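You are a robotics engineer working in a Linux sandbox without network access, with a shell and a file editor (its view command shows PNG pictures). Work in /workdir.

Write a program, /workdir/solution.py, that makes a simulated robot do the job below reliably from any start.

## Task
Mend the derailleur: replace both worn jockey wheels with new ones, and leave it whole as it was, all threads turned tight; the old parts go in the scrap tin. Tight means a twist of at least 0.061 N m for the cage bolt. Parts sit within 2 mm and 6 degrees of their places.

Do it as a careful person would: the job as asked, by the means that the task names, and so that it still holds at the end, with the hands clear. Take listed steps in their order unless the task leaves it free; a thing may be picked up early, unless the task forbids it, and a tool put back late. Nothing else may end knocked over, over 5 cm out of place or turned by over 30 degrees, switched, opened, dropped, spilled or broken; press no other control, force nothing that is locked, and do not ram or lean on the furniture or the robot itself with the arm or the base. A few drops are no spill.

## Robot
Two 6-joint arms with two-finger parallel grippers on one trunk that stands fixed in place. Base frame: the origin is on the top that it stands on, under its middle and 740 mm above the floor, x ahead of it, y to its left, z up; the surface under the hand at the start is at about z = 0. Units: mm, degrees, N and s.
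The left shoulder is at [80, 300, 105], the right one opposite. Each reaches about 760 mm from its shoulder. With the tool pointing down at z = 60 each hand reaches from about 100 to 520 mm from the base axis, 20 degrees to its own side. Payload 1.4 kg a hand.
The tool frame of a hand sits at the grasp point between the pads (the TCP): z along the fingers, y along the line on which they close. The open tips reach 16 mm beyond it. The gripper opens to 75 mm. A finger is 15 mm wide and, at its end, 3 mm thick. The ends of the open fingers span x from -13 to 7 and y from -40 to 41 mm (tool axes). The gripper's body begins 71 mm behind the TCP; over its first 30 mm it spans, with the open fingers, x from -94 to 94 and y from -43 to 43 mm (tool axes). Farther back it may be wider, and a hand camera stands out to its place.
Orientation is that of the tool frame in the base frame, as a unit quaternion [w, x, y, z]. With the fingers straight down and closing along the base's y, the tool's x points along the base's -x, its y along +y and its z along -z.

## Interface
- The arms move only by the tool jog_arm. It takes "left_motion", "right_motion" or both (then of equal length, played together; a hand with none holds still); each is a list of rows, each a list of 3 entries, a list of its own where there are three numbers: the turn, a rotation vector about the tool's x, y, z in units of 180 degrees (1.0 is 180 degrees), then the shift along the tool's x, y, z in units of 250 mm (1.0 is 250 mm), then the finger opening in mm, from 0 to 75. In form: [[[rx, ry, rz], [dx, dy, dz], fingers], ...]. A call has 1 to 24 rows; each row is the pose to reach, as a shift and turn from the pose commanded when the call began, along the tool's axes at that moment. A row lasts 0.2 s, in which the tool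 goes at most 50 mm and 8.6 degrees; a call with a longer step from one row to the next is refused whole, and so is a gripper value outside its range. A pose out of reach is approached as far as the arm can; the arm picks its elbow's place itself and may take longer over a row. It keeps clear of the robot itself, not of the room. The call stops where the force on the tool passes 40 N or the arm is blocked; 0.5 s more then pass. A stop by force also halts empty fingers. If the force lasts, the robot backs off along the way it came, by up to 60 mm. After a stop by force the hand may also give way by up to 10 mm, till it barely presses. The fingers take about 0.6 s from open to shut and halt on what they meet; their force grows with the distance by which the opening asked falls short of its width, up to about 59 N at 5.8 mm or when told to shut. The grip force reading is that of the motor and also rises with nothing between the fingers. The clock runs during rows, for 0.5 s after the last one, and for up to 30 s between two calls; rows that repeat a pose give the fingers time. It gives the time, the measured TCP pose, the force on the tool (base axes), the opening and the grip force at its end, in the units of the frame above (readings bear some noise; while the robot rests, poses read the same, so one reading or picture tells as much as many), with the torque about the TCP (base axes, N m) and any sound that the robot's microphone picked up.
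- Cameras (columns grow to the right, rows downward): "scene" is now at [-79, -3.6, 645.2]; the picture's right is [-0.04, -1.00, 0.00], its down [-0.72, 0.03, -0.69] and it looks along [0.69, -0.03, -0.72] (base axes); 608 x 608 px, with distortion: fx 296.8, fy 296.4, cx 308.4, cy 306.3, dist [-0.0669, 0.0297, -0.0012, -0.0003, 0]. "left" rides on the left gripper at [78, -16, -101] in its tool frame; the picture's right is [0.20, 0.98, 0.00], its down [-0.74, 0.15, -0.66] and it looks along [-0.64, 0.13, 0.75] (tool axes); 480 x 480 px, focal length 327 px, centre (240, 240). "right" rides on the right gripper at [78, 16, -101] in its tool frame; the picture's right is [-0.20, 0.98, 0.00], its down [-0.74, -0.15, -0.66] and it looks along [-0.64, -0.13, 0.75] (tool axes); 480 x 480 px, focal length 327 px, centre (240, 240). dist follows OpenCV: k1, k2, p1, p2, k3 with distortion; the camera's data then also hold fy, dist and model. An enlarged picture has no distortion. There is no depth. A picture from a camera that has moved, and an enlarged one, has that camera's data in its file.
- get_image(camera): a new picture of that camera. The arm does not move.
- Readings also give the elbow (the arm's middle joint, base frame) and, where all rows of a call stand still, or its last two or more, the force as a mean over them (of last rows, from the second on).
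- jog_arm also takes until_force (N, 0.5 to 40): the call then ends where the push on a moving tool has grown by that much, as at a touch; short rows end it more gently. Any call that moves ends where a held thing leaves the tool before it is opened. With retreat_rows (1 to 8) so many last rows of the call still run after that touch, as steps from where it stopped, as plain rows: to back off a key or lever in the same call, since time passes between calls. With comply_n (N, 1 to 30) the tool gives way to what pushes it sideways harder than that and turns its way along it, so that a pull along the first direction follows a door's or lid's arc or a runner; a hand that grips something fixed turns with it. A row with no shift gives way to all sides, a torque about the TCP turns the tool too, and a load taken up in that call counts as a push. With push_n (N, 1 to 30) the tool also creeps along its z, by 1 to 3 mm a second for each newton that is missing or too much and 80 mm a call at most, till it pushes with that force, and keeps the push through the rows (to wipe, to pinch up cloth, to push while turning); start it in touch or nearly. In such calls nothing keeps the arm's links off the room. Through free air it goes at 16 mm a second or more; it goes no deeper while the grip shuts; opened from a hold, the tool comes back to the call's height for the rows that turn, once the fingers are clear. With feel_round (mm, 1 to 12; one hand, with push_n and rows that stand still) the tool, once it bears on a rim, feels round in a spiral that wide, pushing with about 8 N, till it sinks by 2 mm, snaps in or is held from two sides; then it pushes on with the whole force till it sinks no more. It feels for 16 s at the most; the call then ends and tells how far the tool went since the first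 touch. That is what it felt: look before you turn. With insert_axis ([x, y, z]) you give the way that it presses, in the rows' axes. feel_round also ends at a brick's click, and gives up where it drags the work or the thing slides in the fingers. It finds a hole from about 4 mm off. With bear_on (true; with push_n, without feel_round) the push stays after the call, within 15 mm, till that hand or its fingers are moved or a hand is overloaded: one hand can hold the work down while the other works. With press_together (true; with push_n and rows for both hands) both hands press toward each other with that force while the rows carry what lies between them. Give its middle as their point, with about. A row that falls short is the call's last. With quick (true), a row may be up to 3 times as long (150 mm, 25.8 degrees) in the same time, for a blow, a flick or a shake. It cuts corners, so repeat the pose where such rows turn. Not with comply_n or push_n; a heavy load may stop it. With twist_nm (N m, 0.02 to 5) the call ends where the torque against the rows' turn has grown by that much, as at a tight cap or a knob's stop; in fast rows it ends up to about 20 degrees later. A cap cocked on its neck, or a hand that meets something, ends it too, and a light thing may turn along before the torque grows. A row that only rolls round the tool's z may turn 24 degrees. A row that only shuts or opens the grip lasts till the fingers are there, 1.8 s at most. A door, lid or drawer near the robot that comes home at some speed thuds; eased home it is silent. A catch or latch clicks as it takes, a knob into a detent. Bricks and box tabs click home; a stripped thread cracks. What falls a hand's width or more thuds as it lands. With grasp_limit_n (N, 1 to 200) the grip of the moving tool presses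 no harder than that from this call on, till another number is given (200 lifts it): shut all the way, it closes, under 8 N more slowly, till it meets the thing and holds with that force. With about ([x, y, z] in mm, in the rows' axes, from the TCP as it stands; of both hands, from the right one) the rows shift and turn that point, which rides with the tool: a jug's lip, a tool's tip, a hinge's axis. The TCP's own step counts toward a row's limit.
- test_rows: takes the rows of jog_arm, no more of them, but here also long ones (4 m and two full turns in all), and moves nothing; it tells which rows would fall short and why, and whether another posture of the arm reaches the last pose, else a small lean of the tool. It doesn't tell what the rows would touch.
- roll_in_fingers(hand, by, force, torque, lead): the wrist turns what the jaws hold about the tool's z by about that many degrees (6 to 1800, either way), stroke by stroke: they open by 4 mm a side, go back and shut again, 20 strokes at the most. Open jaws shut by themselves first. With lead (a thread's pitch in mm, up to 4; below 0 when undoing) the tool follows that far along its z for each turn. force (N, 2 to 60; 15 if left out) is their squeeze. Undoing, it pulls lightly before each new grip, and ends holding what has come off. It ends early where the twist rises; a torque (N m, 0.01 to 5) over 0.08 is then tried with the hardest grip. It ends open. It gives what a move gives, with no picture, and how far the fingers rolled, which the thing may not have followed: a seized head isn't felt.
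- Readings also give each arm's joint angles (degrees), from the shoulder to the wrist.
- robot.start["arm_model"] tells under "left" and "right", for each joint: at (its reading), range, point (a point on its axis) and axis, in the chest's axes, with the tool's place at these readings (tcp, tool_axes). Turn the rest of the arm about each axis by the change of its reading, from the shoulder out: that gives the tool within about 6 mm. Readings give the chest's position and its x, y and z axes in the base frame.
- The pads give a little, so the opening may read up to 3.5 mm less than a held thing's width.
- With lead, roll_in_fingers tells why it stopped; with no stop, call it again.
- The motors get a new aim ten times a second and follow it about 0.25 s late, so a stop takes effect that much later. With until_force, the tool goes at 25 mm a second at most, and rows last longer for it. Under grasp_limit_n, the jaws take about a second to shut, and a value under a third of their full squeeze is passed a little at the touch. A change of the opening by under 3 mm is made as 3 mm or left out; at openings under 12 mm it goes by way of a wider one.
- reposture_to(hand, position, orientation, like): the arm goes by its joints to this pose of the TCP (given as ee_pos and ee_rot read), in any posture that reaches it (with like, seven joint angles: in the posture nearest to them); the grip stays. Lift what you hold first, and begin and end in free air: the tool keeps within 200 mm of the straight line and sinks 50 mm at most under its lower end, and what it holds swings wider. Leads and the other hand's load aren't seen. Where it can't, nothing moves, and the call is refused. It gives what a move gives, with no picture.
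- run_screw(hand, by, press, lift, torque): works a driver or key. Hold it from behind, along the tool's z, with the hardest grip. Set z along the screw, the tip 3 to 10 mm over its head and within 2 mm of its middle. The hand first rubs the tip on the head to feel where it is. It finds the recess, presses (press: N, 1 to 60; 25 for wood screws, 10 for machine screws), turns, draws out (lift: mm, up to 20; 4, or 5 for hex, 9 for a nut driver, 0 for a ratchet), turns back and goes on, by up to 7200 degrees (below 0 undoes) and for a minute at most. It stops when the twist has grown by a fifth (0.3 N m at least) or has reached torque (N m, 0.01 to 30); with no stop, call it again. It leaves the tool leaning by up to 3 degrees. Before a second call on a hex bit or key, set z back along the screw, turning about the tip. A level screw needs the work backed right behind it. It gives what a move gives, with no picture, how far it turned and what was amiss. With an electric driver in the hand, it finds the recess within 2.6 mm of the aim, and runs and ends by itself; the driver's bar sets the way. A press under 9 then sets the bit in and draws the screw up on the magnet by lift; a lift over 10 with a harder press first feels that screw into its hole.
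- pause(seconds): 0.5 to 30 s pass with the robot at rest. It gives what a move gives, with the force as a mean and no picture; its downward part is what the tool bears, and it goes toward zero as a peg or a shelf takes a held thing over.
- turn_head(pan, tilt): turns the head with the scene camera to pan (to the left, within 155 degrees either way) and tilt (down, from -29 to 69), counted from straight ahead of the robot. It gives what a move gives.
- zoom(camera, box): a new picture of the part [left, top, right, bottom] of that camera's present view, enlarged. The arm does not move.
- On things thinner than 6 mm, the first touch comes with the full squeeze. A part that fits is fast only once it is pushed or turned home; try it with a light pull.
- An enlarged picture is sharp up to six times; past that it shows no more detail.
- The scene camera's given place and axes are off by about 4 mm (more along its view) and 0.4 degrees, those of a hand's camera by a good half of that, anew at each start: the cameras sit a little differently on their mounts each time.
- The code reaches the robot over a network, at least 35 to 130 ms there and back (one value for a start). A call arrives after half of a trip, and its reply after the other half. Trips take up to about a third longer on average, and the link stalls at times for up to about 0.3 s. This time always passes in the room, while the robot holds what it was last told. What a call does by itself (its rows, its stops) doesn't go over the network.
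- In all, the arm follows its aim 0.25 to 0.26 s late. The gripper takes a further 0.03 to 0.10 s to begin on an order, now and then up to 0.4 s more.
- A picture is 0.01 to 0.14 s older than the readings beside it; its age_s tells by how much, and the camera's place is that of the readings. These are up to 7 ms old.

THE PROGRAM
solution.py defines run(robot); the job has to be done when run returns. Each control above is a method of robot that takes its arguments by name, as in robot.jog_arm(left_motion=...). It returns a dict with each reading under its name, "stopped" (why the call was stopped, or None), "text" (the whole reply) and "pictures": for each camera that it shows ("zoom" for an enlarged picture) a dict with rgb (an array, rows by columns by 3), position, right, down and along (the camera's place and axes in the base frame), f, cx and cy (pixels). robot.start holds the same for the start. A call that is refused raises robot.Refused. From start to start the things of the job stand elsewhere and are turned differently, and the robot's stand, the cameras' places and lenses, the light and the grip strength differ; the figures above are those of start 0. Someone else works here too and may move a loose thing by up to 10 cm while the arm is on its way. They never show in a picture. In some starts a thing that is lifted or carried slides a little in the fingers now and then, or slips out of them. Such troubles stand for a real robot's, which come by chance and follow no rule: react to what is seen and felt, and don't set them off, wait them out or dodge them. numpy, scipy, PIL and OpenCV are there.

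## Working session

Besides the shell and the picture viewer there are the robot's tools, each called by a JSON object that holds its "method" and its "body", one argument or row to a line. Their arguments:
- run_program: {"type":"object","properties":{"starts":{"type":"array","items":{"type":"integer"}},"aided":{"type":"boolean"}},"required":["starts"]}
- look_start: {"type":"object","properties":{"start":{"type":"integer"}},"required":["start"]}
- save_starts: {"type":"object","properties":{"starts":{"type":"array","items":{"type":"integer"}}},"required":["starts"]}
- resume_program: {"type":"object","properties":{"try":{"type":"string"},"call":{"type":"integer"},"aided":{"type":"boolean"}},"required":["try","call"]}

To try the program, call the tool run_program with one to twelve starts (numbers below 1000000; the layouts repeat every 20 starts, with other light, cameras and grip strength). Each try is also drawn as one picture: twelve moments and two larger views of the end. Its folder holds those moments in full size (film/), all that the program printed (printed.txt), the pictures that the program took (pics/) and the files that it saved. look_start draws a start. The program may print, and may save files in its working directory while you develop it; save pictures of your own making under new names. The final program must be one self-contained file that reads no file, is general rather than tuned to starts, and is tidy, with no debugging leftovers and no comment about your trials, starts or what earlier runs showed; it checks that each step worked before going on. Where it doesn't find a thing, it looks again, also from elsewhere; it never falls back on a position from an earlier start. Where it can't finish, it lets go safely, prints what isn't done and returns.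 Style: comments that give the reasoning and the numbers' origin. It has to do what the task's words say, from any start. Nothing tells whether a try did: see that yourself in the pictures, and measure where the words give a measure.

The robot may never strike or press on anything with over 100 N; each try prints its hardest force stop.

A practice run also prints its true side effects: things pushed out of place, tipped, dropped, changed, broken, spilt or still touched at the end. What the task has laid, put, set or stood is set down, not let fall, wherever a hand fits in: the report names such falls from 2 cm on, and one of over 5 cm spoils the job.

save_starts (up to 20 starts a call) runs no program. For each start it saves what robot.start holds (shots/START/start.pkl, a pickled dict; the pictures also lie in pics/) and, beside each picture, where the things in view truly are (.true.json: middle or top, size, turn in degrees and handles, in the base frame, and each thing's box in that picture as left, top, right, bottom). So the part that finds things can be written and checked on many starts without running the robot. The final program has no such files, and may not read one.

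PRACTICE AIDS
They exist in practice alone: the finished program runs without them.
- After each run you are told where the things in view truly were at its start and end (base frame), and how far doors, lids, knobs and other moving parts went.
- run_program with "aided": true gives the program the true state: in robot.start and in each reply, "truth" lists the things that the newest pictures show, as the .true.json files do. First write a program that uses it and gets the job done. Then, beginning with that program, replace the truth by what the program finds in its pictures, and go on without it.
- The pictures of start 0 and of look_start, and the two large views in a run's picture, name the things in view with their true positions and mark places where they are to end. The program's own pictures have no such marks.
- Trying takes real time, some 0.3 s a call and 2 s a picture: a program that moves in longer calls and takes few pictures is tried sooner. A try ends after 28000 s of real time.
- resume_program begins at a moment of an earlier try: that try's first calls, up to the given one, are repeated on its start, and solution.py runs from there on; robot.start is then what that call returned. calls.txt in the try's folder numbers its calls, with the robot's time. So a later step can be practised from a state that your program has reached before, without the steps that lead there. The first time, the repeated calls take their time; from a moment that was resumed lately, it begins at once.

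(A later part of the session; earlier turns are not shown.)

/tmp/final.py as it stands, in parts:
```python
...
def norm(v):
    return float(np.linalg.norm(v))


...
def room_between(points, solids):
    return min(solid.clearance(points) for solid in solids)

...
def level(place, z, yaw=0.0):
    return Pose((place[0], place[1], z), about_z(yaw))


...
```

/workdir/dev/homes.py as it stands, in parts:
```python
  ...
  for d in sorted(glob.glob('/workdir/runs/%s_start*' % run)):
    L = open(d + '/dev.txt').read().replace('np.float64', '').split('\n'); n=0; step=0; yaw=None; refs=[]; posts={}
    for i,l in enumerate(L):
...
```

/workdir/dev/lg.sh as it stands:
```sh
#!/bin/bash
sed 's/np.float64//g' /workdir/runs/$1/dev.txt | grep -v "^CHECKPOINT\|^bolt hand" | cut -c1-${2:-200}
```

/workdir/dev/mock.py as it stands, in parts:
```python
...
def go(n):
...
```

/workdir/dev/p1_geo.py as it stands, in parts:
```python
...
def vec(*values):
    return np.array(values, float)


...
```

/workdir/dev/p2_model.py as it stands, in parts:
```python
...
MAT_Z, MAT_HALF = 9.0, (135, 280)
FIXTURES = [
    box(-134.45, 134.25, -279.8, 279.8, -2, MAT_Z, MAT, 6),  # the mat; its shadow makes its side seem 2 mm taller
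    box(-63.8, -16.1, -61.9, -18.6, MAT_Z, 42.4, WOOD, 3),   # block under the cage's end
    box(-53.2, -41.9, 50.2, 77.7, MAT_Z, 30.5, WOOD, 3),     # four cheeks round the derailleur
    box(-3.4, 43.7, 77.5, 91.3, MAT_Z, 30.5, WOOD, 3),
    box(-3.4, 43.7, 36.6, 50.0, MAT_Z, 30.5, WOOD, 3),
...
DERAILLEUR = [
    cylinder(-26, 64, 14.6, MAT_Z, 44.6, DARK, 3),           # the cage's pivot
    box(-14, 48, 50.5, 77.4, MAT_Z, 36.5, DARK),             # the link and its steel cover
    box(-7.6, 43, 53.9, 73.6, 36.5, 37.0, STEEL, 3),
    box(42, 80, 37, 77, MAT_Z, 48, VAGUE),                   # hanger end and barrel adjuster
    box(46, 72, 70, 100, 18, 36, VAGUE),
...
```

```bash
cd /workdir; dev/lg.sh 038_start100 210; echo =======; dev/lg.sh 038_start107 210 | sed -n '/TEST 2/,$p'
```

```text
  fit 0 board 630 0.9 [328.86 -58.39   0.54] yaw -0.1 tilt 0.4 moved [0. 0. 0.] [0. 0. 0.]
  fit 1 board 640 0.91 [328.84 -58.31   0.49] yaw -0.1 tilt 0.4 moved [0. 0. 0.] [0. 0. 0.]
  tin [  47.5 -217.5    9. ] -0.0 1.49 None
TEST 1: wheel moved on the mat
choose right new wheel [4.37 0.  ] left [ 10. 185.  13.] ((-46.856518057674464), (-31.74590409248256))
  tin [  47.5 -217.5    9. ] -0.0 0.00 [0. 0. 0.]
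  fit 2 right new wheel 208 0.89 [-69.74 144.51  24.53] yaw -8.0 tilt 0.3 moved [ 0.26 -0.49 -0.47] [ 0.26 -0.01 -8.  ]
  fit 3 right new wheel 184 0.86 [-69.8  144.49  24.36] yaw -8.3 tilt 0.1 moved [-0.06 -0.03 -0.17] [-0.14  0.02 -0.3 ]
holds right new wheel [ 0.56 -0.01 11.69] l t 70.5 tip [-69.47 144.08  21.05] yaw -46.4 tilt 1.0 w 45.9 grip 35.1 F [ 1.3 -1.2 -0.1] T [0.01, 0.0, 0.04]  
  tin [  47.5 -217.5    9. ] -0.0 -0.00 [0. 0. 0.]
  fit 4 held right new wheel 183 0.88 [ 11.74 185.11  49.22] yaw 6.3 tilt 0.6 moved [ 0.18 -0.06 -0.26] [ 0.07 -0.15 -0.04]
  fit 5 right new wheel 204 0.9 [ 10.42 185.07  12.72] yaw 5.8 tilt 0.2 moved [-0.35 -0.06 -0.28] [ 0.13 -0.13 -0.67]
DONE right new wheel [ 10.42 185.07  12.72] t 88.3 calls 46 [([345.0, 130.0, 13.0], -76.0, 0), ([265.0, 175.0, 25.0], -90.0, 0)]
choose right new wheel [0.97 0.2 ] left [ 25. 135.  13.] ((-46.856518057674464), (-67.12267902333544))
choose right new wheel [0.97 0.2 ] left [ 25. 135.  13.] ((-46.856518057674464), (-67.12267902333544))
  tin [  47.5 -217.5    9. ] -0.0 -0.00 [0. 0. 0.]
  fit 6 right new wheel 8 0.03 [-64.24 138.38  25.02] yaw -13.1 tilt 0.0 moved [ 5.76 -6.62  0.02] [  0.01  -0.01 -13.11]
TROUBLE the right new wheel is not where it was [51, 99.2]
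   snapshot [('red jockey wheel', [345.0, 130.0, 13.0], -76.0, 0), ('red jockey wheel', [265.0, 175.0, 25.0], -90.0, 0), ('silver cage plate', [295.0, -55.0, 56.0], -90.0, 0), ('cage bolt', [295.0, -19.0, 57.0]
  fit 7 right new wheel 9 0.04 [-57.85 140.39  25.  ] yaw 8.8 tilt 0.0 moved [12.15 -4.61  0.  ] [0.02 0.   8.78]
  fit 8 board 635 0.9 [328.87 -58.35   0.43] yaw -0.1 tilt 0.4 moved [0. 0. 0.] [0. 0. 0.]
  on the mat [ 13. 183.   0.] -46.0 0.9482533873983733
choose right new wheel [4.97 0.2 ] left [ 25. 135.  13.] ((-31.766985319105714), (-67.12267902333544))
choose right new wheel [4.97 0.2 ] left [ 25. 135.  13.] ((-31.766985319105714), (-67.12267902333544))
  tin [  47.5 -217.5    9. ] -0.0 0.00 [0. 0. 0.]
  fit 9 right new wheel 212 0.9 [ 10.34 185.25  12.77] yaw -59.6 tilt 0.1 moved [-2.66  2.25 -0.23] [  0.02  -0.06 -13.63]
  fit 10 right new wheel 189 0.9 [ 11.14 186.12  12.57] yaw -59.8 tilt 0.1 moved [ 0.79  0.86 -0.2 ] [-0.14  0.04 -0.15]
holds right new wheel [-0.02  0.05 12.04] l t 141.1 tip [ 11.1  186.06   9.61] yaw -31.6 tilt 0.5 w 45.8 grip 34.6 F [ 1.  -2.1  0.5] T [0.06, 0.02, 0.0]  
  tin [  47.5 -217.5    9. ] -0.0 -0.00 [0. 0. 0.]
  fit 11 held right new wheel 182 0.88 [ 25.73 133.88  47.67] yaw -95.0 tilt 0.6 moved [-0.05  0.06  0.05] [ 0.02 -0.29  0.04]
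  fit 12 right new wheel 225 0.91 [ 24.57 134.93  12.61] yaw -95.4 tilt 0.0 moved [ 0.08 -0.83 -0.39] [ 0.01 -0.05 -0.2 ]
DONE right new wheel [ 24.57 134.93  12.61] t 158.1 calls 89 [([359.0, 80.0, 13.0], -112.0, 0), ([265.0, 175.0, 25.0], -90.0, 0)]
   snapshot [('red jockey wheel', [359.0, 80.0, 13.0], -112.0, 0), ('red jockey wheel', [265.0, 175.0, 25.0], -90.0, 0), ('silver cage plate', [295.0, -55.0, 56.0], -90.0, 0), ('cage bolt', [295.0, -19.0, 57.0]
TEST 2: wheel dropped
choose left new wheel [14.78  0.  ] left [-10. 220.  13.] ((-32.66992725778866), (-27.99422131331093))
  tin [  47.5 -217.5    9. ] -0.0 -0.00 [0. 0. 0.]
  fit 13 left new wheel 211 0.9 [-69.74 229.96  24.6 ] yaw -8.2 tilt 0.1 moved [ 0.26 -0.04 -0.4 ] [ 0.07 -0.08 -8.2 ]
  fit 14 left new wheel 169 0.86 [-69.56 229.97  24.32] yaw -8.2 tilt 0.1 moved [ 0.18  0.01 -0.29] [ 0.03  0.05 -0.02]
holds left new wheel [ 0.17  0.04 12.11] l t 176.9 tip [-69.44 229.86  21.43] yaw -32.8 tilt 0.2 w 47.0 grip 35.1 F [-0.7  0.  -0.4] T [0.01, 0.01, 0.01]  

   snapshot [('red jockey wheel', [359.0, 80.0, 13.0], -112.0, 0), ('red jockey wheel', [326.0, 160.0, 13.0], -85.0, 0), ('silver cage plate', [295.0, -55.0, 56.0], -90.0, 0), ('cage bolt', [295.0, -19.0, 57.0]
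choose left new wheel [0.1] left [-105.   60.   13.] (None, (-46.080939853706354))
choose left new wheel [0.1] left [-105.   60.   13.] (None, (-46.080939853706354))
TROUBLE the left new wheel slipped out of the fingers [111, 193.4]
   snapshot [('red jockey wheel', [359.0, 80.0, 13.0], -112.0, 0), ('red jockey wheel', [326.0, 160.0, 13.0], -85.0, 0), ('silver cage plate', [295.0, -55.0, 56.0], -90.0, 0), ('cage bolt', [295.0, -19.0, 57.0]
  tin [  40. -205.    9.] -0.0 0.04 [-7.5 12.5  0. ]
  fit 15 board 636 0.9 [328.89 -58.38   0.47] yaw -0.1 tilt 0.4 moved [0. 0. 0.] [0. 0. 0.]
  tin [  47.5 -217.5    9. ] -0.0 1.50 None
  fit 16 left new wheel 1 0.0 [-104.06   59.6    13.  ] yaw -17.4 tilt 0.0 moved [ 0.6  -0.19  0.  ] [-0. -0.  4.]
  fit 17 board 638 0.91 [328.89 -58.33   0.4 ] yaw -0.1 tilt 0.4 moved [0. 0. 0.] [0. 0. 0.]
  on the mat [ -7.  210.5   0. ] -46.0 0.9482532224028168
choose left new wheel [7.29 0.1 ] left [-105.   60.   13.] ((-29.3219851448724), (-46.080939853706354))
choose left new wheel [7.29 0.1 ] left [-105.   60.   13.] ((-29.3219851448724), (-46.080939853706354))
  tin [  47.5 -217.5    9. ] -0.0 0.00 [0. 0. 0.]
  fit 18 left new wheel 218 0.91 [ -9.12 215.02  12.76] yaw -35.8 tilt 0.2 moved [-2.12  4.52 -0.24] [ 0.12 -0.21 10.16]
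  fit 19 left new wheel 173 0.86 [ -8.65 215.5   12.53] yaw -35.8 tilt 0.2 moved [ 0.47  0.48 -0.23] [0.03 0.04 0.01]
holds left new wheel [ 0.13  0.08 12.01] l t 250.3 tip [ -8.57 215.36   9.54] yaw -29.1 tilt 0.2 w 47.0 grip 35.6 F [-2.3  1.7 -0.4] T [-0.02, -0.03, 0.02]  
  tin [  47.5 -217.5    9. ] -0.0 0.00 [0. 0. 0.]
  fit 20 held left new wheel 181 0.87 [-105.88   60.46   46.7 ] yaw -52.7 tilt 0.2 moved [ 0.02 -0.03 -0.14] [-0.05 -0.35  0.04]
  fit 21 left new wheel 202 0.91 [-106.4    61.15   12.42] yaw -52.9 tilt 0.2 moved [-0.88 -0.06 -0.58] [ 0.19  0.02 -0.03]
DONE left new wheel [-106.4    61.15   12.42] t 268.4 calls 155 [([359.0, 80.0, 13.0], -112.0, 0), ([229.0, 6.0, 13.0], -102.0, 0)]
   snapshot [('red jockey wheel', [359.0, 80.0, 13.0], -112.0, 0), ('red jockey wheel', [229.0, 6.0, 13.0], -102.0, 0), ('silver cage plate', [295.0, -55.0, 56.0], -90.0, 0), ('cage bolt', [295.0, -19.0, 57.0],
TEST 3: tin moved
choose left new wheel [ 0.34 23.07] right [ -38.5 -177.5   17. ] ((61.829134352779135), (5.644382241504928))
choose left new wheel [ 0.34 23.07] right [ -38.5 -177.5   17. ] ((61.829134352779135), (5.644382241504928))
  tin [ -12.5 -177.5    9. ] -0.0 0.00 [0. 0. 0.]
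  fit 22 left new wheel 213 0.89 [-106.11   61.48   12.68] yaw -53.0 tilt 0.5 moved [0.29 0.32 0.26] [ 0.23 -0.22 -0.11]
  fit 23 left new wheel 184 0.89 [-106.02   61.37   12.88] yaw -53.0 tilt 0.4 moved [ 0.09 -0.11  0.19] [-0.08 -0.08 -0.07]
holds left new wheel [ 0.21 -0.16 12.1 ] r t 306.8 tip [-106.07   61.64    9.98] yaw 62.0 tilt 0.3 w 45.9 grip 35.4 F [0.1 0.9 0.6] T [-0.03, -0.02, 0.03]  
  tin [  45.  -212.5    9. ] 2.0 0.49 [ 57.5 -35.    0. ]
  fit 24 board 639 0.91 [328.84 -58.35   0.49] yaw -0.1 tilt 0.4 moved [0. 0. 0.] [0. 0. 0.]
  tin [  47.5 -217.5    9. ] -0.0 1.49 None
TROUBLE the scrap tin has been moved [184, 324.7]
   snapshot [('red jockey wheel', [359.0, 80.0, 13.0], -112.0, 0), ('red jockey wheel', [175.0, -446.0, 117.0], 141.0, 1), ('silver cage plate', [295.0, -55.0, 56.0], -90.0, 0), ('cage bolt', [295.0, -19.0, 57.
choose left new wheel [0.25] right [  21.5 -217.5   17. ] (None, (-0.17959419562993162))
choose left new wheel [0.25] right [  21.5 -217.5   17. ] (None, (-0.17959419562993162))
  tin [  45. -215.    9.] 2.0 0.82 [-2.5  2.5  0. ]
  fit 25 held left new wheel 182 0.88 [  22.49 -218.05   47.67] yaw -116.3 tilt 0.3 moved [ 0.28  0.03 -0.02] [-0.35  0.21 -1.12]
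  fit 26 left new wheel 206 0.9 [  20.76 -216.89   16.56] yaw -116.5 tilt 0.1 moved [-0.4   0.57 -0.44] [-0.03 -0.1  -0.06]
DONE left new wheel [  20.76 -216.89   16.56] t 340.6 calls 196 [([359.0, 80.0, 13.0], -112.0, 0), ([355.0, -271.0, 17.0], -166.0, 0)]
   snapshot [('red jockey wheel', [359.0, 80.0, 13.0], -112.0, 0), ('red jockey wheel', [355.0, -271.0, 17.0], -166.0, 0), ('silver cage plate', [295.0, -55.0, 56.0], -90.0, 0), ('cage bolt', [295.0, -19.0, 57.
TEST 4: tin moved a little
choose right new wheel [ 1.49 91.3 ] right [  65.98 -200.09   17.  ] ((152.10989613750712), (-2.867711762436983))
choose right new wheel [ 1.49 91.3 ] right [  65.98 -200.09   17.  ] ((152.10989613750712), (-2.867711762436983))
  tin [  40. -200.    9.] 2.0 -0.00 [0. 1. 0.]
  fit 27 right new wheel 218 0.88 [ 24.12 135.27  12.51] yaw -95.3 tilt 0.3 moved [-0.44  0.34 -0.1 ] [0.18 0.34 0.08]
  fit 28 right new wheel 189 0.9 [ 24.11 135.32  12.46] yaw -95.5 tilt 0.4 moved [-0.01  0.05 -0.05] [ 0.18 -0.12 -0.16]
holds right new wheel [-0.07 -0.1  11.82] r t 368.0 tip [ 24.14 135.2    9.28] yaw 152.2 tilt 0.2 w 47.0 grip 34.6 F [-0.9 -1.6 -0.3] T [0.04, 0.01, 0.01]  
  tin [  45.  -212.5    9. ] 2.0 0.62 [  5.  -11.5   0. ]
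  fit 29 board 635 0.9 [328.89 -58.26   0.41] yaw -0.1 tilt 0.4 moved [0. 0. 0.] [0. 0. 0.]
  tin [  47.5 -217.5    9. ] -0.0 1.18 None
TROUBLE the scrap tin has been moved [221, 391.5]
   snapshot [('red jockey wheel', [173.0, -446.0, 119.0], 42.0, 0), ('red jockey wheel', [355.0, -271.0, 17.0], -166.0, 0), ('silver cage plate', [295.0, -55.0, 56.0], -90.0, 0), ('cage bolt', [295.0, -19.0, 57
choose right new wheel [0.58] right [  73.5 -217.5   17. ] (None, (-0.9093021237627568))
choose right new wheel [0.58] right [  73.5 -217.5   17. ] (None, (-0.9093021237627568))
  tin [  47.5 -217.5    9. ] -0.0 0.68 [0. 0. 0.]
  fit 30 held right new wheel 190 0.9 [  74.47 -217.5    47.4 ] yaw 111.4 tilt 0.1 moved [-0.02 -0.    0.02] [-0.07  0.06  0.04]
  fit 31 right new wheel 204 0.89 [  73.94 -217.36   16.18] yaw 111.6 tilt 0.4 moved [-0.91 -0.01 -0.82] [0.29 0.22 0.12]
DONE right new wheel [  73.94 -217.36   16.18] t 407.9 calls 233 [([408.0, -272.0, 17.0], 95.0, 0), ([355.0, -271.0, 17.0], -166.0, 0)]
   snapshot [('red jockey wheel', [408.0, -272.0, 17.0], 95.0, 0), ('red jockey wheel', [355.0, -271.0, 17.0], -166.0, 0), ('silver cage plate', [295.0, -55.0, 56.0], -90.0, 0), ('cage bolt', [295.0, -19.0, 57.
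=======
TEST 2: wheel dropped
choose left new wheel [56.62  0.  ] left [-10. 220.  13.] ((-5.961599800649964), (-6.7625142898479))
  tin [  47.5 -220.     9. ] -0.0 0.00 [0. 0. 0.]
  fit 13 left new wheel 218 0.9 [-69.89 230.19  24.59] yaw -8.2 tilt 0.2 moved [ 0.11  0.19 -0.41] [ 0.22  0.07 -8.17]
  fit 14 left new wheel 201 0.86 [-69.74 230.41  24.27] yaw -8.3 tilt 0.2 moved [ 0.15  0.21 -0.31] [-0.29  0.13 -0.13]
holds left new wheel [-0.27 -0.09 11.17] l t 172.0 tip [-70.01 230.52  20.45] yaw -6.0 tilt 0.1 w 47.0 grip 40.3 F [-0.1 -0.1  0.3] T [0.01, 0.0, 0.03]  

   snapshot [('red jockey wheel', [359.0, 181.0, 13.0], -129.0, 0), ('red jockey wheel', [325.0, 260.0, 13.0], -91.0, 0), ('silver cage plate', [295.0, 45.0, 56.0], -90.0, 0), ('cage bolt', [295.0, 81.0, 57.0],
choose left new wheel [0.] left [-105.   60.   13.] (None, (-48.562529652855346))
choose left new wheel [0.] left [-105.   60.   13.] (None, (-48.562529652855346))
TROUBLE the left new wheel slipped out of the fingers [101, 188.3]
   snapshot [('red jockey wheel', [359.0, 181.0, 13.0], -129.0, 0), ('red jockey wheel', [325.0, 260.0, 13.0], -91.0, 0), ('silver cage plate', [295.0, 45.0, 56.0], -90.0, 0), ('cage bolt', [295.0, 81.0, 57.0],
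  tin [  47.5 -220.     9. ] -0.0 0.00 [0. 0. 0.]
  fit 15 left new wheel 0 0.0 [-105.5    60.83   13.  ] yaw -34.9 tilt 0.0 moved [0. 0. 0.] [ 0.  0. 16.]
  fit 16 board 622 0.88 [337.41  50.06  -3.31] yaw 0.3 tilt 0.2 moved [0. 0. 0.] [0. 0. 0.]
  on the mat [ -4.5 215.5   0. ] -46.0 0.9482533873983733
choose left new wheel [29.28  0.  ] left [-105.   60.   13.] ((-7.568218394888589), (-48.562529652855346))
choose left new wheel [29.28  0.  ] left [-105.   60.   13.] ((-7.568218394888589), (-48.562529652855346))
  tin [  47.5 -220.     9. ] -0.0 0.00 [0. 0. 0.]
  fit 17 left new wheel 238 0.89 [ -9.41 214.86  12.67] yaw -41.9 tilt 0.3 moved [-4.91 -0.64 -0.33] [ 0.1  -0.33  4.13]
  fit 18 left new wheel 203 0.89 [ -9.18 214.22  12.37] yaw -41.8 tilt 0.3 moved [ 0.23 -0.64 -0.29] [ 0.   -0.    0.12]
holds left new wheel [-0.12  0.   12.29] l t 219.3 tip [ -9.29 214.24   9.66] yaw -7.9 tilt 0.2 w 47.0 grip 37.6 F [-0.4 -0.4  0.4] T [-0.01, -0.03, 0.02]  
  tin [  47.5 -220.     9. ] -0.0 -0.00 [0. 0. 0.]
  fit 19 held left new wheel 205 0.89 [-105.14   60.09   47.09] yaw -82.3 tilt 0.3 moved [ 0.07 -0.09 -0.18] [ 0.17 -0.34  0.12]
  fit 20 left new wheel 244 0.93 [-105.51   63.04   12.51] yaw -82.0 tilt 0.3 moved [-0.05  1.1  -0.49] [ 0.15 -0.25  0.2 ]
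DONE left new wheel [-105.51   63.04   12.51] t 238.4 calls 135 [([359.0, 181.0, 13.0], -129.0, 0), ([229.0, 108.0, 13.0], -131.0, 0)]
   snapshot [('red jockey wheel', [359.0, 181.0, 13.0], -129.0, 0), ('red jockey wheel', [229.0, 108.0, 13.0], -131.0, 0), ('silver cage plate', [295.0, 45.0, 56.0], -90.0, 0), ('cage bolt', [295.0, 81.0, 57.0]
TEST 3: tin moved
choose left new wheel [0.76 3.94] right [ -38.5 -180.    17. ] ((112.44213956777998), (5.325297879499004))
choose left new wheel [0.76 3.94] right [ -38.5 -180.    17. ] ((112.44213956777998), (5.325297879499004))
  tin [ -12.5 -180.     9. ] -0.0 0.00 [0. 0. 0.]
  fit 21 left new wheel 213 0.89 [-105.47   63.24   12.25] yaw -82.0 tilt 0.5 moved [ 0.04  0.2  -0.26] [ 0.33  0.28 -0.06]
  fit 22 left new wheel 166 0.84 [-104.04   64.09   12.04] yaw -82.4 tilt 0.5 moved [ 1.43  0.84 -0.21] [-0.02  0.13 -0.35]
holds left new wheel [-1.4  -0.12 12.18] r t 275.6 tip [-103.61   62.74    9.22] yaw 112.3 tilt 0.3 w 47.0 grip 37.3 F [-1.9 -3.4  0. ] T [0.03, 0.02, -0.02]  
  tin [  45. -215.    9.] -0.0 0.45 [ 57.5 -35.    0. ]
  fit 23 board 613 0.87 [337.42  50.1   -3.38] yaw 0.3 tilt 0.2 moved [0. 0. 0.] [0. 0. 0.]
  tin [  47.5 -220.     9. ] -0.0 1.50 None
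TROUBLE the scrap tin has been moved [163, 295.7]
   snapshot [('red jockey wheel', [359.0, 181.0, 13.0], -129.0, 0), ('red jockey wheel', [171.0, -452.0, 116.0], 62.0, 0), ('silver cage plate', [295.0, 45.0, 56.0], -90.0, 0), ('cage bolt', [295.0, 81.0, 57.0]
choose left new wheel [0.38] right [  21.5 -220.    17. ] (None, (-1.6440207634203716))
choose left new wheel [0.38] right [  21.5 -220.    17. ] (None, (-1.6440207634203716))
  tin [  42.5 -215.     9. ] -0.0 0.80 [-5.  5.  0.]
  fit 24 held left new wheel 171 0.86 [  21.72 -219.27   46.87] yaw 163.5 tilt 0.2 moved [ 0.25 -0.09 -0.37] [-0.03  0.   -0.05]
  fit 25 left new wheel 196 0.88 [  22.35 -219.88   16.47] yaw 163.6 tilt 0.2 moved [-0.22 -0.04 -0.53] [ 0.14 -0.11  0.01]
DONE left new wheel [  22.35 -219.88   16.47] t 312.5 calls 175 [([359.0, 181.0, 13.0], -129.0, 0), ([358.0, -174.0, 17.0], 115.0, 0)]
   snapshot [('red jockey wheel', [359.0, 181.0, 13.0], -129.0, 0), ('red jockey wheel', [358.0, -174.0, 17.0], 115.0, 0), ('silver cage plate', [295.0, 45.0, 56.0], -90.0, 0), ('cage bolt', [295.0, 81.0, 57.0]
TEST 4: tin moved a little
choose right new wheel [17.54 25.95] right [  63.5 -201.    17. ] ((158.1498736593487), (-1.5215386940962219))
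choose right new wheel [17.05 17.08 16.98 16.92 17.25 16.92  0.67  0.63  0.63  0.63  1.25  0.6 ] left [-105.   15.   13.] ((-66.15316401747188), (-9.448105402154397))
  tin [  37.5 -200.     9. ] -0.0 -0.00 [0. 1. 0.]
  fit 26 right new wheel 248 0.88 [ 24.67 135.82  12.5 ] yaw -112.3 tilt 0.4 moved [ 0.19 -0.03 -0.26] [-0.04 -0.17  0.  ]
  fit 27 right new wheel 226 0.91 [ 24.79 135.87  12.47] yaw -112.4 tilt 0.4 moved [ 0.12  0.05 -0.02] [ 0.1  -0.07 -0.09]
holds right new wheel [ 0.08  0.03 11.9 ] l t 351.3 tip [ 24.79 135.78   9.37] yaw -66.3 tilt 0.1 w 47.0 grip 40.2 F [-1.8  0.6  0. ] T [0.0, -0.01, 0.06]  
  tin [  37.5 -202.5    9. ] -0.0 0.02 [ 0.  -1.5  0. ]
  fit 28 held right new wheel 223 0.91 [-105.39   14.57   46.87] yaw -55.8 tilt 0.0 moved [-0.06 -0.02  0.1 ] [-0.12  0.01 -0.07]
  fit 29 right new wheel 209 0.9 [-107.76   16.97   12.46] yaw -55.6 tilt 0.1 moved [-0.58  0.18 -0.54] [-0.08  0.04 -0.  ]
DONE right new wheel [-107.76   16.97   12.46] t 371.7 calls 203 [([227.0, 62.0, 13.0], -72.0, 0), ([358.0, -174.0, 17.0], 115.0, 0)]
choose right new wheel [ 0.99 25.79] right [  63.5 -201.    17. ] ((90.22343513635008), (-1.5215386940962219))
choose right new wheel [ 0.99 25.79] right [  63.5 -201.    17. ] ((90.22343513635008), (-1.5215386940962219))
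  tin [  37.5 -200.     9. ] -0.0 -0.00 [0. 1. 0.]
  fit 30 right new wheel 203 0.87 [-107.59   17.55   12.13] yaw -55.7 tilt 0.1 moved [ 0.17  0.58 -0.33] [ 0.04 -0.11 -0.15]
  fit 31 right new wheel 188 0.9 [-107.42   17.41   11.84] yaw -55.8 tilt 0.3 moved [ 0.18 -0.14 -0.3 ] [ 0.25 -0.09 -0.05]
holds right new wheel [ 0.24 -0.08 12.93] r t 406.8 tip [-107.51   17.66    9.77] yaw 90.3 tilt 0.5 w 46.2 grip 37.2 F [-0.5 -3.2  0. ] T [0.05, -0.02, 0.04]  
  tin [  45. -215.    9.] -0.0 0.60 [  7.5 -14.    0. ]
  fit 32 board 619 0.88 [337.37  50.1   -3.3 ] yaw 0.2 tilt 0.2 moved [0. 0. 0.] [0. 0. 0.]
  tin [  47.5 -220.     9. ] -0.0 1.20 None
TROUBLE the scrap tin has been moved [228, 430.9]
   snapshot [('red jockey wheel', [166.0, -451.0, 118.0], 144.0, 1), ('red jockey wheel', [358.0, -174.0, 17.0], 115.0, 0), ('silver cage plate', [296.0, 45.0, 56.0], -90.0, 0), ('cage bolt', [295.0, 81.0, 57.0
choose right new wheel [0.66] right [  73.5 -220.    17. ] (None, (0.18738287227648698))
choose right new wheel [0.66] right [  73.5 -220.    17. ] (None, (0.18738287227648698))
  tin [  50. -215.    9.] -2.0 0.64 [2.5 5.  0. ]
  fit 33 held right new wheel 183 0.88 [  74.22 -220.52   47.11] yaw -146.1 tilt 0.3 moved [ 0.22 -0.06 -0.29] [ 0.11 -0.04 -0.15]
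  fit 34 right new wheel 191 0.84 [  72.41 -221.19   16.21] yaw -146.2 tilt 0.3 moved [-0.45 -0.34 -0.79] [ 0.34 -0.03 -0.05]
DONE right new wheel [  72.41 -221.19   16.21] t 448.1 calls 240 [([407.0, -176.0, 17.0], -163.0, 0), ([358.0, -174.0, 17.0], 115.0, 0)]
   snapshot [('red jockey wheel', [407.0, -176.0, 17.0], -163.0, 0), ('red jockey wheel', [358.0, -174.0, 17.0], 115.0, 0), ('silver cage plate', [296.0, 45.0, 56.0], -90.0, 0), ('cage bolt', [295.0, 81.0, 57.0
```

```bash
cd /workdir/dev; cat > mock2.py <<'E'
import sys
args=sys.argv[1:]; sys.argv=['x','a','b','c','d']
import mock as M
from mock import *
def case(seed):
    rng=np.random.default_rng(seed)
    boards=[(285,-55,0),(285,-105,0),(285,45,0),(335,95,0),(335,-155,0),(385,-5,0),(385,-55,0),(235,-55,0),(335,-5,10),(335,-55,-10),(285,-55,0),(285,-105,0),(335,-105,0),(385,45,0),(235,-5,0),(285,-55,0)]
    b=boards[seed%len(boards)]
    tin=level((45,-215),9,0)
    if seed>=len(boards) or b==(285,-55,0):
        for _ in range(20000):
            t=level(vec(45,-215)+rng.uniform(-110,110,2),9,rng.choice([0,90])+rng.uniform(-15,15))
            pts=t(np.array([(x,y,5) for x in np.linspace(-62.5,62.5,26) for y in np.linspace(-50,50,21)]))
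            if (np.abs(pts[:,:2])<MAT_HALF).all() and room_between(pts,FIXTURES[1:]+DERAILLEUR)>2 and norm(t.p-tin.p)>25: tin=t; break
    def hook(m,job): m.board=level(b,0,b[2]); m.tin=tin
    M.HOOK=hook
    print('case',seed,b,flush=True)
    try: M.go(0)
    except Exception as e:
        import traceback; traceback.print_exc()
    sys.stdout.flush()
for s in args: case(int(s))
E
export OMP_NUM_THREADS=1 OPENBLAS_NUM_THREADS=1; (python3 mock2.py 0 2 4 6 8 10 12 14 > /tmp/m2a.txt 2>&1 &) ; python3 mock2.py 1 3 5 7 9 11 13 15 > /tmp/m2b.txt 2>&1; sleep 20; cat /tmp/m2a.txt /tmp/m2b.txt | grep -v "stands up" | cut -c1-260
```

```text
case 0 (285, -55, 0)
Both jockey wheels are replaced and both bolts are tight.
== layout 0 board [285. -55.   0.] tin [  13.71 -199.26    9.  ] 84.65608173227827 robot time 977 cpu 52 {'tall': (-6.6, 'prepare()'), 'tin': (4.4, 'scrap(1,)'), 'fix': (0.5, 'unscrew(1,)')}
case 2 (285, 45, 0)
Both jockey wheels are replaced and both bolts are tight.
== layout 0 board [285.  45.   0.] tin [  45. -215.    9.] -0.0 robot time 977 cpu 45 {'tall': (-5.3, 'prepare()'), 'tin': (7.7, 'scrap(1,)'), 'fix': (0.5, 'unscrew(1,)')}
case 4 (335, -155, 0)
Both jockey wheels are replaced and both bolts are tight.
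== layout 0 board [ 335. -155.    0.] tin [  45. -215.    9.] -0.0 robot time 954 cpu 67 {'tall': (8.9, 'prepare()'), 'tin': (7.5, 'scrap(1,)'), 'fix': (0.5, 'unscrew(1,)')}
case 6 (385, -55, 0)
Both jockey wheels are replaced and both bolts are tight.
== layout 0 board [385. -55.   0.] tin [  45. -215.    9.] -0.0 robot time 978 cpu 63 {'tall': (11.3, 'scrap(1,)'), 'tin': (8.1, 'scrap(1,)'), 'fix': (0.5, 'unscrew(1,)')}
case 8 (335, -5, 10)
Both jockey wheels are replaced and both bolts are tight.
== layout 0 board [335.  -5.   0.] tin [  45. -215.    9.] -0.0 robot time 979 cpu 46 {'tall': (11.4, 'scrap(1,)'), 'tin': (7.9, 'scrap(1,)'), 'fix': (0.5, 'unscrew(1,)')}
case 10 (285, -55, 0)
Both jockey wheels are replaced and both bolts are tight.
== layout 0 board [285. -55.   0.] tin [   9.41 -198.33    9.  ] 97.5990559412543 robot time 982 cpu 50 {'tall': (-6.6, 'prepare()'), 'tin': (7.0, 'scrap(0,)'), 'fix': (0.5, 'unscrew(1,)')}
case 12 (335, -105, 0)
Both jockey wheels are replaced and both bolts are tight.
== layout 0 board [ 335. -105.    0.] tin [  45. -215.    9.] -0.0 robot time 958 cpu 66 {'tall': (10.9, 'fit_wheel(0,)'), 'tin': (7.4, 'scrap(1,)'), 'fix': (0.5, 'unscrew(1,)')}
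case 14 (235, -5, 0)
Both jockey wheels are replaced and both bolts are tight.
== layout 0 board [235.  -5.   0.] tin [  45. -215.    9.] -0.0 robot time 985 cpu 43 {'tall': (10.4, 'scrap(1,)'), 'tin': (6.6, 'scrap(1,)'), 'fix': (0.5, 'unscrew(1,)')}
case 1 (285, -105, 0)
Both jockey wheels are replaced and both bolts are tight.
== layout 0 board [ 285. -105.    0.] tin [  45. -215.    9.] -0.0 robot time 957 cpu 63 {'tall': (-11.7, 'prepare()'), 'tin': (7.8, 'scrap(1,)'), 'fix': (0.5, 'unscrew(1,)')}
case 3 (335, 95, 0)
Both jockey wheels are replaced and both bolts are tight.
== layout 0 board [335.  95.   0.] tin [  45. -215.    9.] -0.0 robot time 1115 cpu 64 {'tin': (6.9, 'scrap(1,)'), 'tall': (10.5, 'scrap(1,)'), 'fix': (0.5, 'unscrew(0,)')}
case 5 (385, -5, 0)
Both jockey wheels are replaced and both bolts are tight.
== layout 0 board [385.  -5.   0.] tin [  45. -215.    9.] -0.0 robot time 1026 cpu 53 {'tall': (10.8, 'fit_wheel(0,)'), 'tin': (7.5, 'scrap(1,)'), 'fix': (0.5, 'unscrew(1,)')}
case 7 (235, -55, 0)
Both jockey wheels are replaced and both bolts are tight.
== layout 0 board [235. -55.   0.] tin [  45. -215.    9.] -0.0 robot time 978 cpu 45 {'tall': (-30.8, 'prepare()'), 'tin': (7.2, 'scrap(1,)'), 'fix': (0.5, 'unscrew(1,)')}
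case 9 (335, -55, -10)
Both jockey wheels are replaced and both bolts are tight.
== layout 0 board [335. -55.   0.] tin [  45. -215.    9.] -0.0 robot time 980 cpu 48 {'tall': (-0.8, 'prepare()'), 'tin': (7.8, 'scrap(1,)'), 'fix': (0.5, 'unscrew(1,)')}
case 11 (285, -105, 0)
Both jockey wheels are replaced and both bolts are tight.
== layout 0 board [ 285. -105.    0.] tin [  45. -215.    9.] -0.0 robot time 957 cpu 60 {'tall': (-11.7, 'prepare()'), 'tin': (7.8, 'scrap(1,)'), 'fix': (0.5, 'unscrew(1,)')}
case 13 (385, 45, 0)
Both jockey wheels are replaced and both bolts are tight.
== layout 0 board [385.  45.   0.] tin [  45. -215.    9.] -0.0 robot time 1057 cpu 53 {'tall': (10.4, 'scrap(1,)'), 'tin': (6.5, 'scrap(1,)'), 'fix': (0.5, 'unscrew(1,)')}
case 15 (285, -55, 0)
Both jockey wheels are replaced and both bolts are tight.
== layout 0 board [285. -55.   0.] tin [  10.43 -221.99    9.  ] -2.479516979559845 robot time 977 cpu 47 {'tall': (-6.6, 'prepare()'), 'tin': (7.1, 'scrap(1,)'), 'fix': (0.5, 'unscrew(1,)')}
```

```bash
cd /workdir; for d in runs/03[567]_*; do echo -n "$d: "; awk '/^STEP/{s=$2} /^  tin .*None/{printf "%s:%s ", s, $(NF-1)}' $d/dev.txt; echo; done; python3 - <<'E'
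import glob,re,numpy as np
v=[]
for f in sorted(glob.glob('/workdir/runs/03[567]_*/dev.txt')):
    for l in open(f):
        m=re.match(r'  tin \[(.*?)\] (\S+) (\S+) \[(.*?)\]',l)
        if m: v.append((float(m[3]),np.linalg.norm(np.array(m[4].split(),float))))
v=np.array(v); print(len(v), (v[:,1]>10).sum(), v[v[:,1]>10], np.percentile(v[:,1],[50,90,99]))
E
```

```text
runs/035_start62: 0:1.48 
runs/035_start63: 0:1.52 
runs/035_start64: 0:1.49 
runs/035_start65: 0:1.50 
runs/035_start68: 0:1.53 8:1.08 
runs/035_start70: 0:1.53 9:1.08 9:1.08 9:1.08 
runs/035_start71: 0:1.52 
runs/035_start74: 0:1.37 1:1.38 
runs/035_start75: 0:1.49 
runs/035_start76: 0:1.44 4:1.45 
runs/035_start77: 0:1.52 
runs/035_start79: 0:1.51 9:1.06 
runs/036_start82: 0:1.48 
runs/036_start85: 0:1.53 
runs/036_start90: 0:1.52 
runs/036_start91: 0:1.50 
runs/036_start94: 0:1.38 1:1.38 10:0.95 
runs/036_start96: 0:1.50 
runs/036_start97: 0:1.51 
runs/036_start99: 0:1.51 
runs/037_start100: 0:1.49 
runs/037_start101: 0:1.52 
runs/037_start103: 0:1.49 
runs/037_start106: 0:1.47 4:1.47 
runs/037_start107: 0:1.50 
runs/037_start112: 0:1.45 
runs/037_start113: 0:1.36 
runs/037_start118: 0:1.50 
315 8 [[4.00000000e-02 2.30488611e+01]
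 [2.00000000e-02 2.79508497e+01]
 [6.00000000e-02 1.34629120e+01]
 [4.00000000e-02 1.60078106e+01]
 [1.00000000e-01 4.71699057e+01]
 [3.00000000e-02 2.82842712e+01]
 [9.00000000e-02 2.79508497e+01]
 [1.40000000e-01 4.42295150e+01]] [ 0.          3.53553391 27.95084972]
```

```bash
cd /workdir; grep -c "not between the fingers" runs/03[2356]_*/dev.txt | grep -v ":0"; for r in $(grep -l "not between the fingers" runs/03[2356]_*/dev.txt); do echo "=== $r"; sed 's/np.float64//g' $r | grep -B4 -A2 "not between the fingers" | cut -c1-330; done | head -90
```

```text
runs/032_start27/dev.txt:3
runs/032_start34/dev.txt:1
=== runs/032_start27/dev.txt
stroke 1 1799 l t 271.6 tip [-40.32  35.84  62.28] yaw 47.3 tilt 0.6 w 6.7 grip 50.8 F [ 2.2 -2.3  0.5] T [-0.02, 0.02, -0.05]  
stroke 1 1979 l t 279.7 tip [-40.94  35.77  62.88] yaw 47.3 tilt 0.8 w 6.8 grip 51.2 F [ 2.1 -2.7  0.1] T [0.01, 0.06, -0.04]  
stroke 1 2159 l t 290.5 tip [-38.9   35.42  64.51] yaw 47.7 tilt 0.4 w 6.8 grip 51.3 F [ 4.3 -3.4  1.5] T [-0.04, 0.03, -0.04]  
stroke 1 2339 l t 305.6 tip [-37.73  36.79  62.74] yaw 47.6 tilt 0.1 w 0.0 grip 39.8 F [ 2.7 -1.9  1.6] T [0.06, -0.01, -0.03]  
TROUBLE the left cage bolt is not between the fingers [130, 305.6]
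bolt hand [('right', array([  0.19, -46.93,  23.07])), ('left', array([  -3.06, -132.6 ,   47.4 ]))]
  fit 11 hole 1 35 0.85 [-40.19  -0.03  58.  ] yaw 0.0 tilt 0.0 moved [-0.19 -0.03  0.  ] [0. 0. 0.]
stroke 1 2339 l t 332.0 tip [-38.23  35.62  64.74] yaw 47.2 tilt 0.3 w 0.0 grip 39.1 F [ 3.  -2.1  1. ] T [0.0, 0.02, -0.02]  
TROUBLE the left cage bolt is not between the fingers [144, 332.0]
bolt hand [('right', array([  0.19, -46.88,  23.12])), ('left', array([  -3.06, -132.62,   47.38]))]
  fit 12 hole 1 29 0.81 [-39.82  -0.21  58.  ] yaw -0.0 tilt 0.0 moved [ 0.18 -0.21  0.  ] [-0.  0. -0.]
stroke 1 2339 l t 351.9 tip [-37.3   36.86  62.8 ] yaw 47.7 tilt 0.4 w 6.9 grip 51.5 F [ 2.  -2.  -0.1] T [0.04, 0.01, -0.04]  
  fit 13 hole 1 20 0.83 [-40.2   0.3  58. ] yaw -0.0 tilt 0.0 moved [-0.2  0.3  0. ] [-0.  0. -0.]
stroke 1 2519 l t 363.0 tip [-37.87  37.09  62.52] yaw 47.4 tilt 0.4 w 6.7 grip 51.4 F [ 2.7 -3.1  1.4] T [0.02, -0.01, -0.02]  
bad width l t 377.7 tip [-40.52  35.78  66.5 ] yaw 47.0 tilt 0.2 w 0.0 grip 24.6 F [-0.4 -0.1  0.8] T [0.01, 0.06, 0.02]  
TROUBLE the left cage bolt is not between the fingers [171, 378.9]
   snapshot [('red jockey wheel', [265.0, 190.0, 25.0], -90.0, 0), ('red jockey wheel', [265.0, 275.0, 25.0], -90.0, 0), ('silver cage plate', [296.0, 44.0, 56.0], -90.0, 0), ('cage bolt', [298.0, 82.0, 61.0], 143.0, 81), ('cage bolt', [295.0, 9.0, 60.0], 98.0, 0), ('worn jockey wheel', [296.0, 80.0, 50.0], -88.0, 0), ('worn joc
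=== runs/032_start34/dev.txt
stroke 1 2161 r t 273.7 tip [-40.13  35.59  64.05] yaw 147.2 tilt 0.7 w 6.8 grip 53.0 F [2.3 0.7 1. ] T [0.01, 0.03, -0.05]  
  fit 10 hole 1 22 0.96 [-40.43   0.09  58.  ] yaw 0.0 tilt 0.0 moved [-0.43  0.09  0.  ] [ 0. -0.  0.]
stroke 1 2341 r t 282.1 tip [-39.61  37.67  66.25] yaw 147.4 tilt 1.0 w 6.8 grip 53.0 F [1.7 2.2 1.9] T [0.01, 0.05, -0.02]  
bad width r t 292.4 tip [-37.46  37.42  68.74] yaw 147.8 tilt 1.0 w 0.0 grip 12.0 F [0.6 0.3 1.4] T [0.0, -0.05, -0.04]  
TROUBLE the left cage bolt is not between the fingers [119, 293.5]
   snapshot [('red jockey wheel', [215.0, 90.0, 25.0], -90.0, 0), ('red jockey wheel', [215.0, 175.0, 25.0], -90.0, 0), ('silver cage plate', [244.0, -55.0, 56.0], -90.0, 0), ('cage bolt', [274.0, -27.0, 16.0], 24.0, 180), ('cage bolt', [244.0, -91.0, 60.0], 109.0, 0), ('worn jockey wheel', [244.0, -19.0, 50.0], -90.0, 0), ('wor
```

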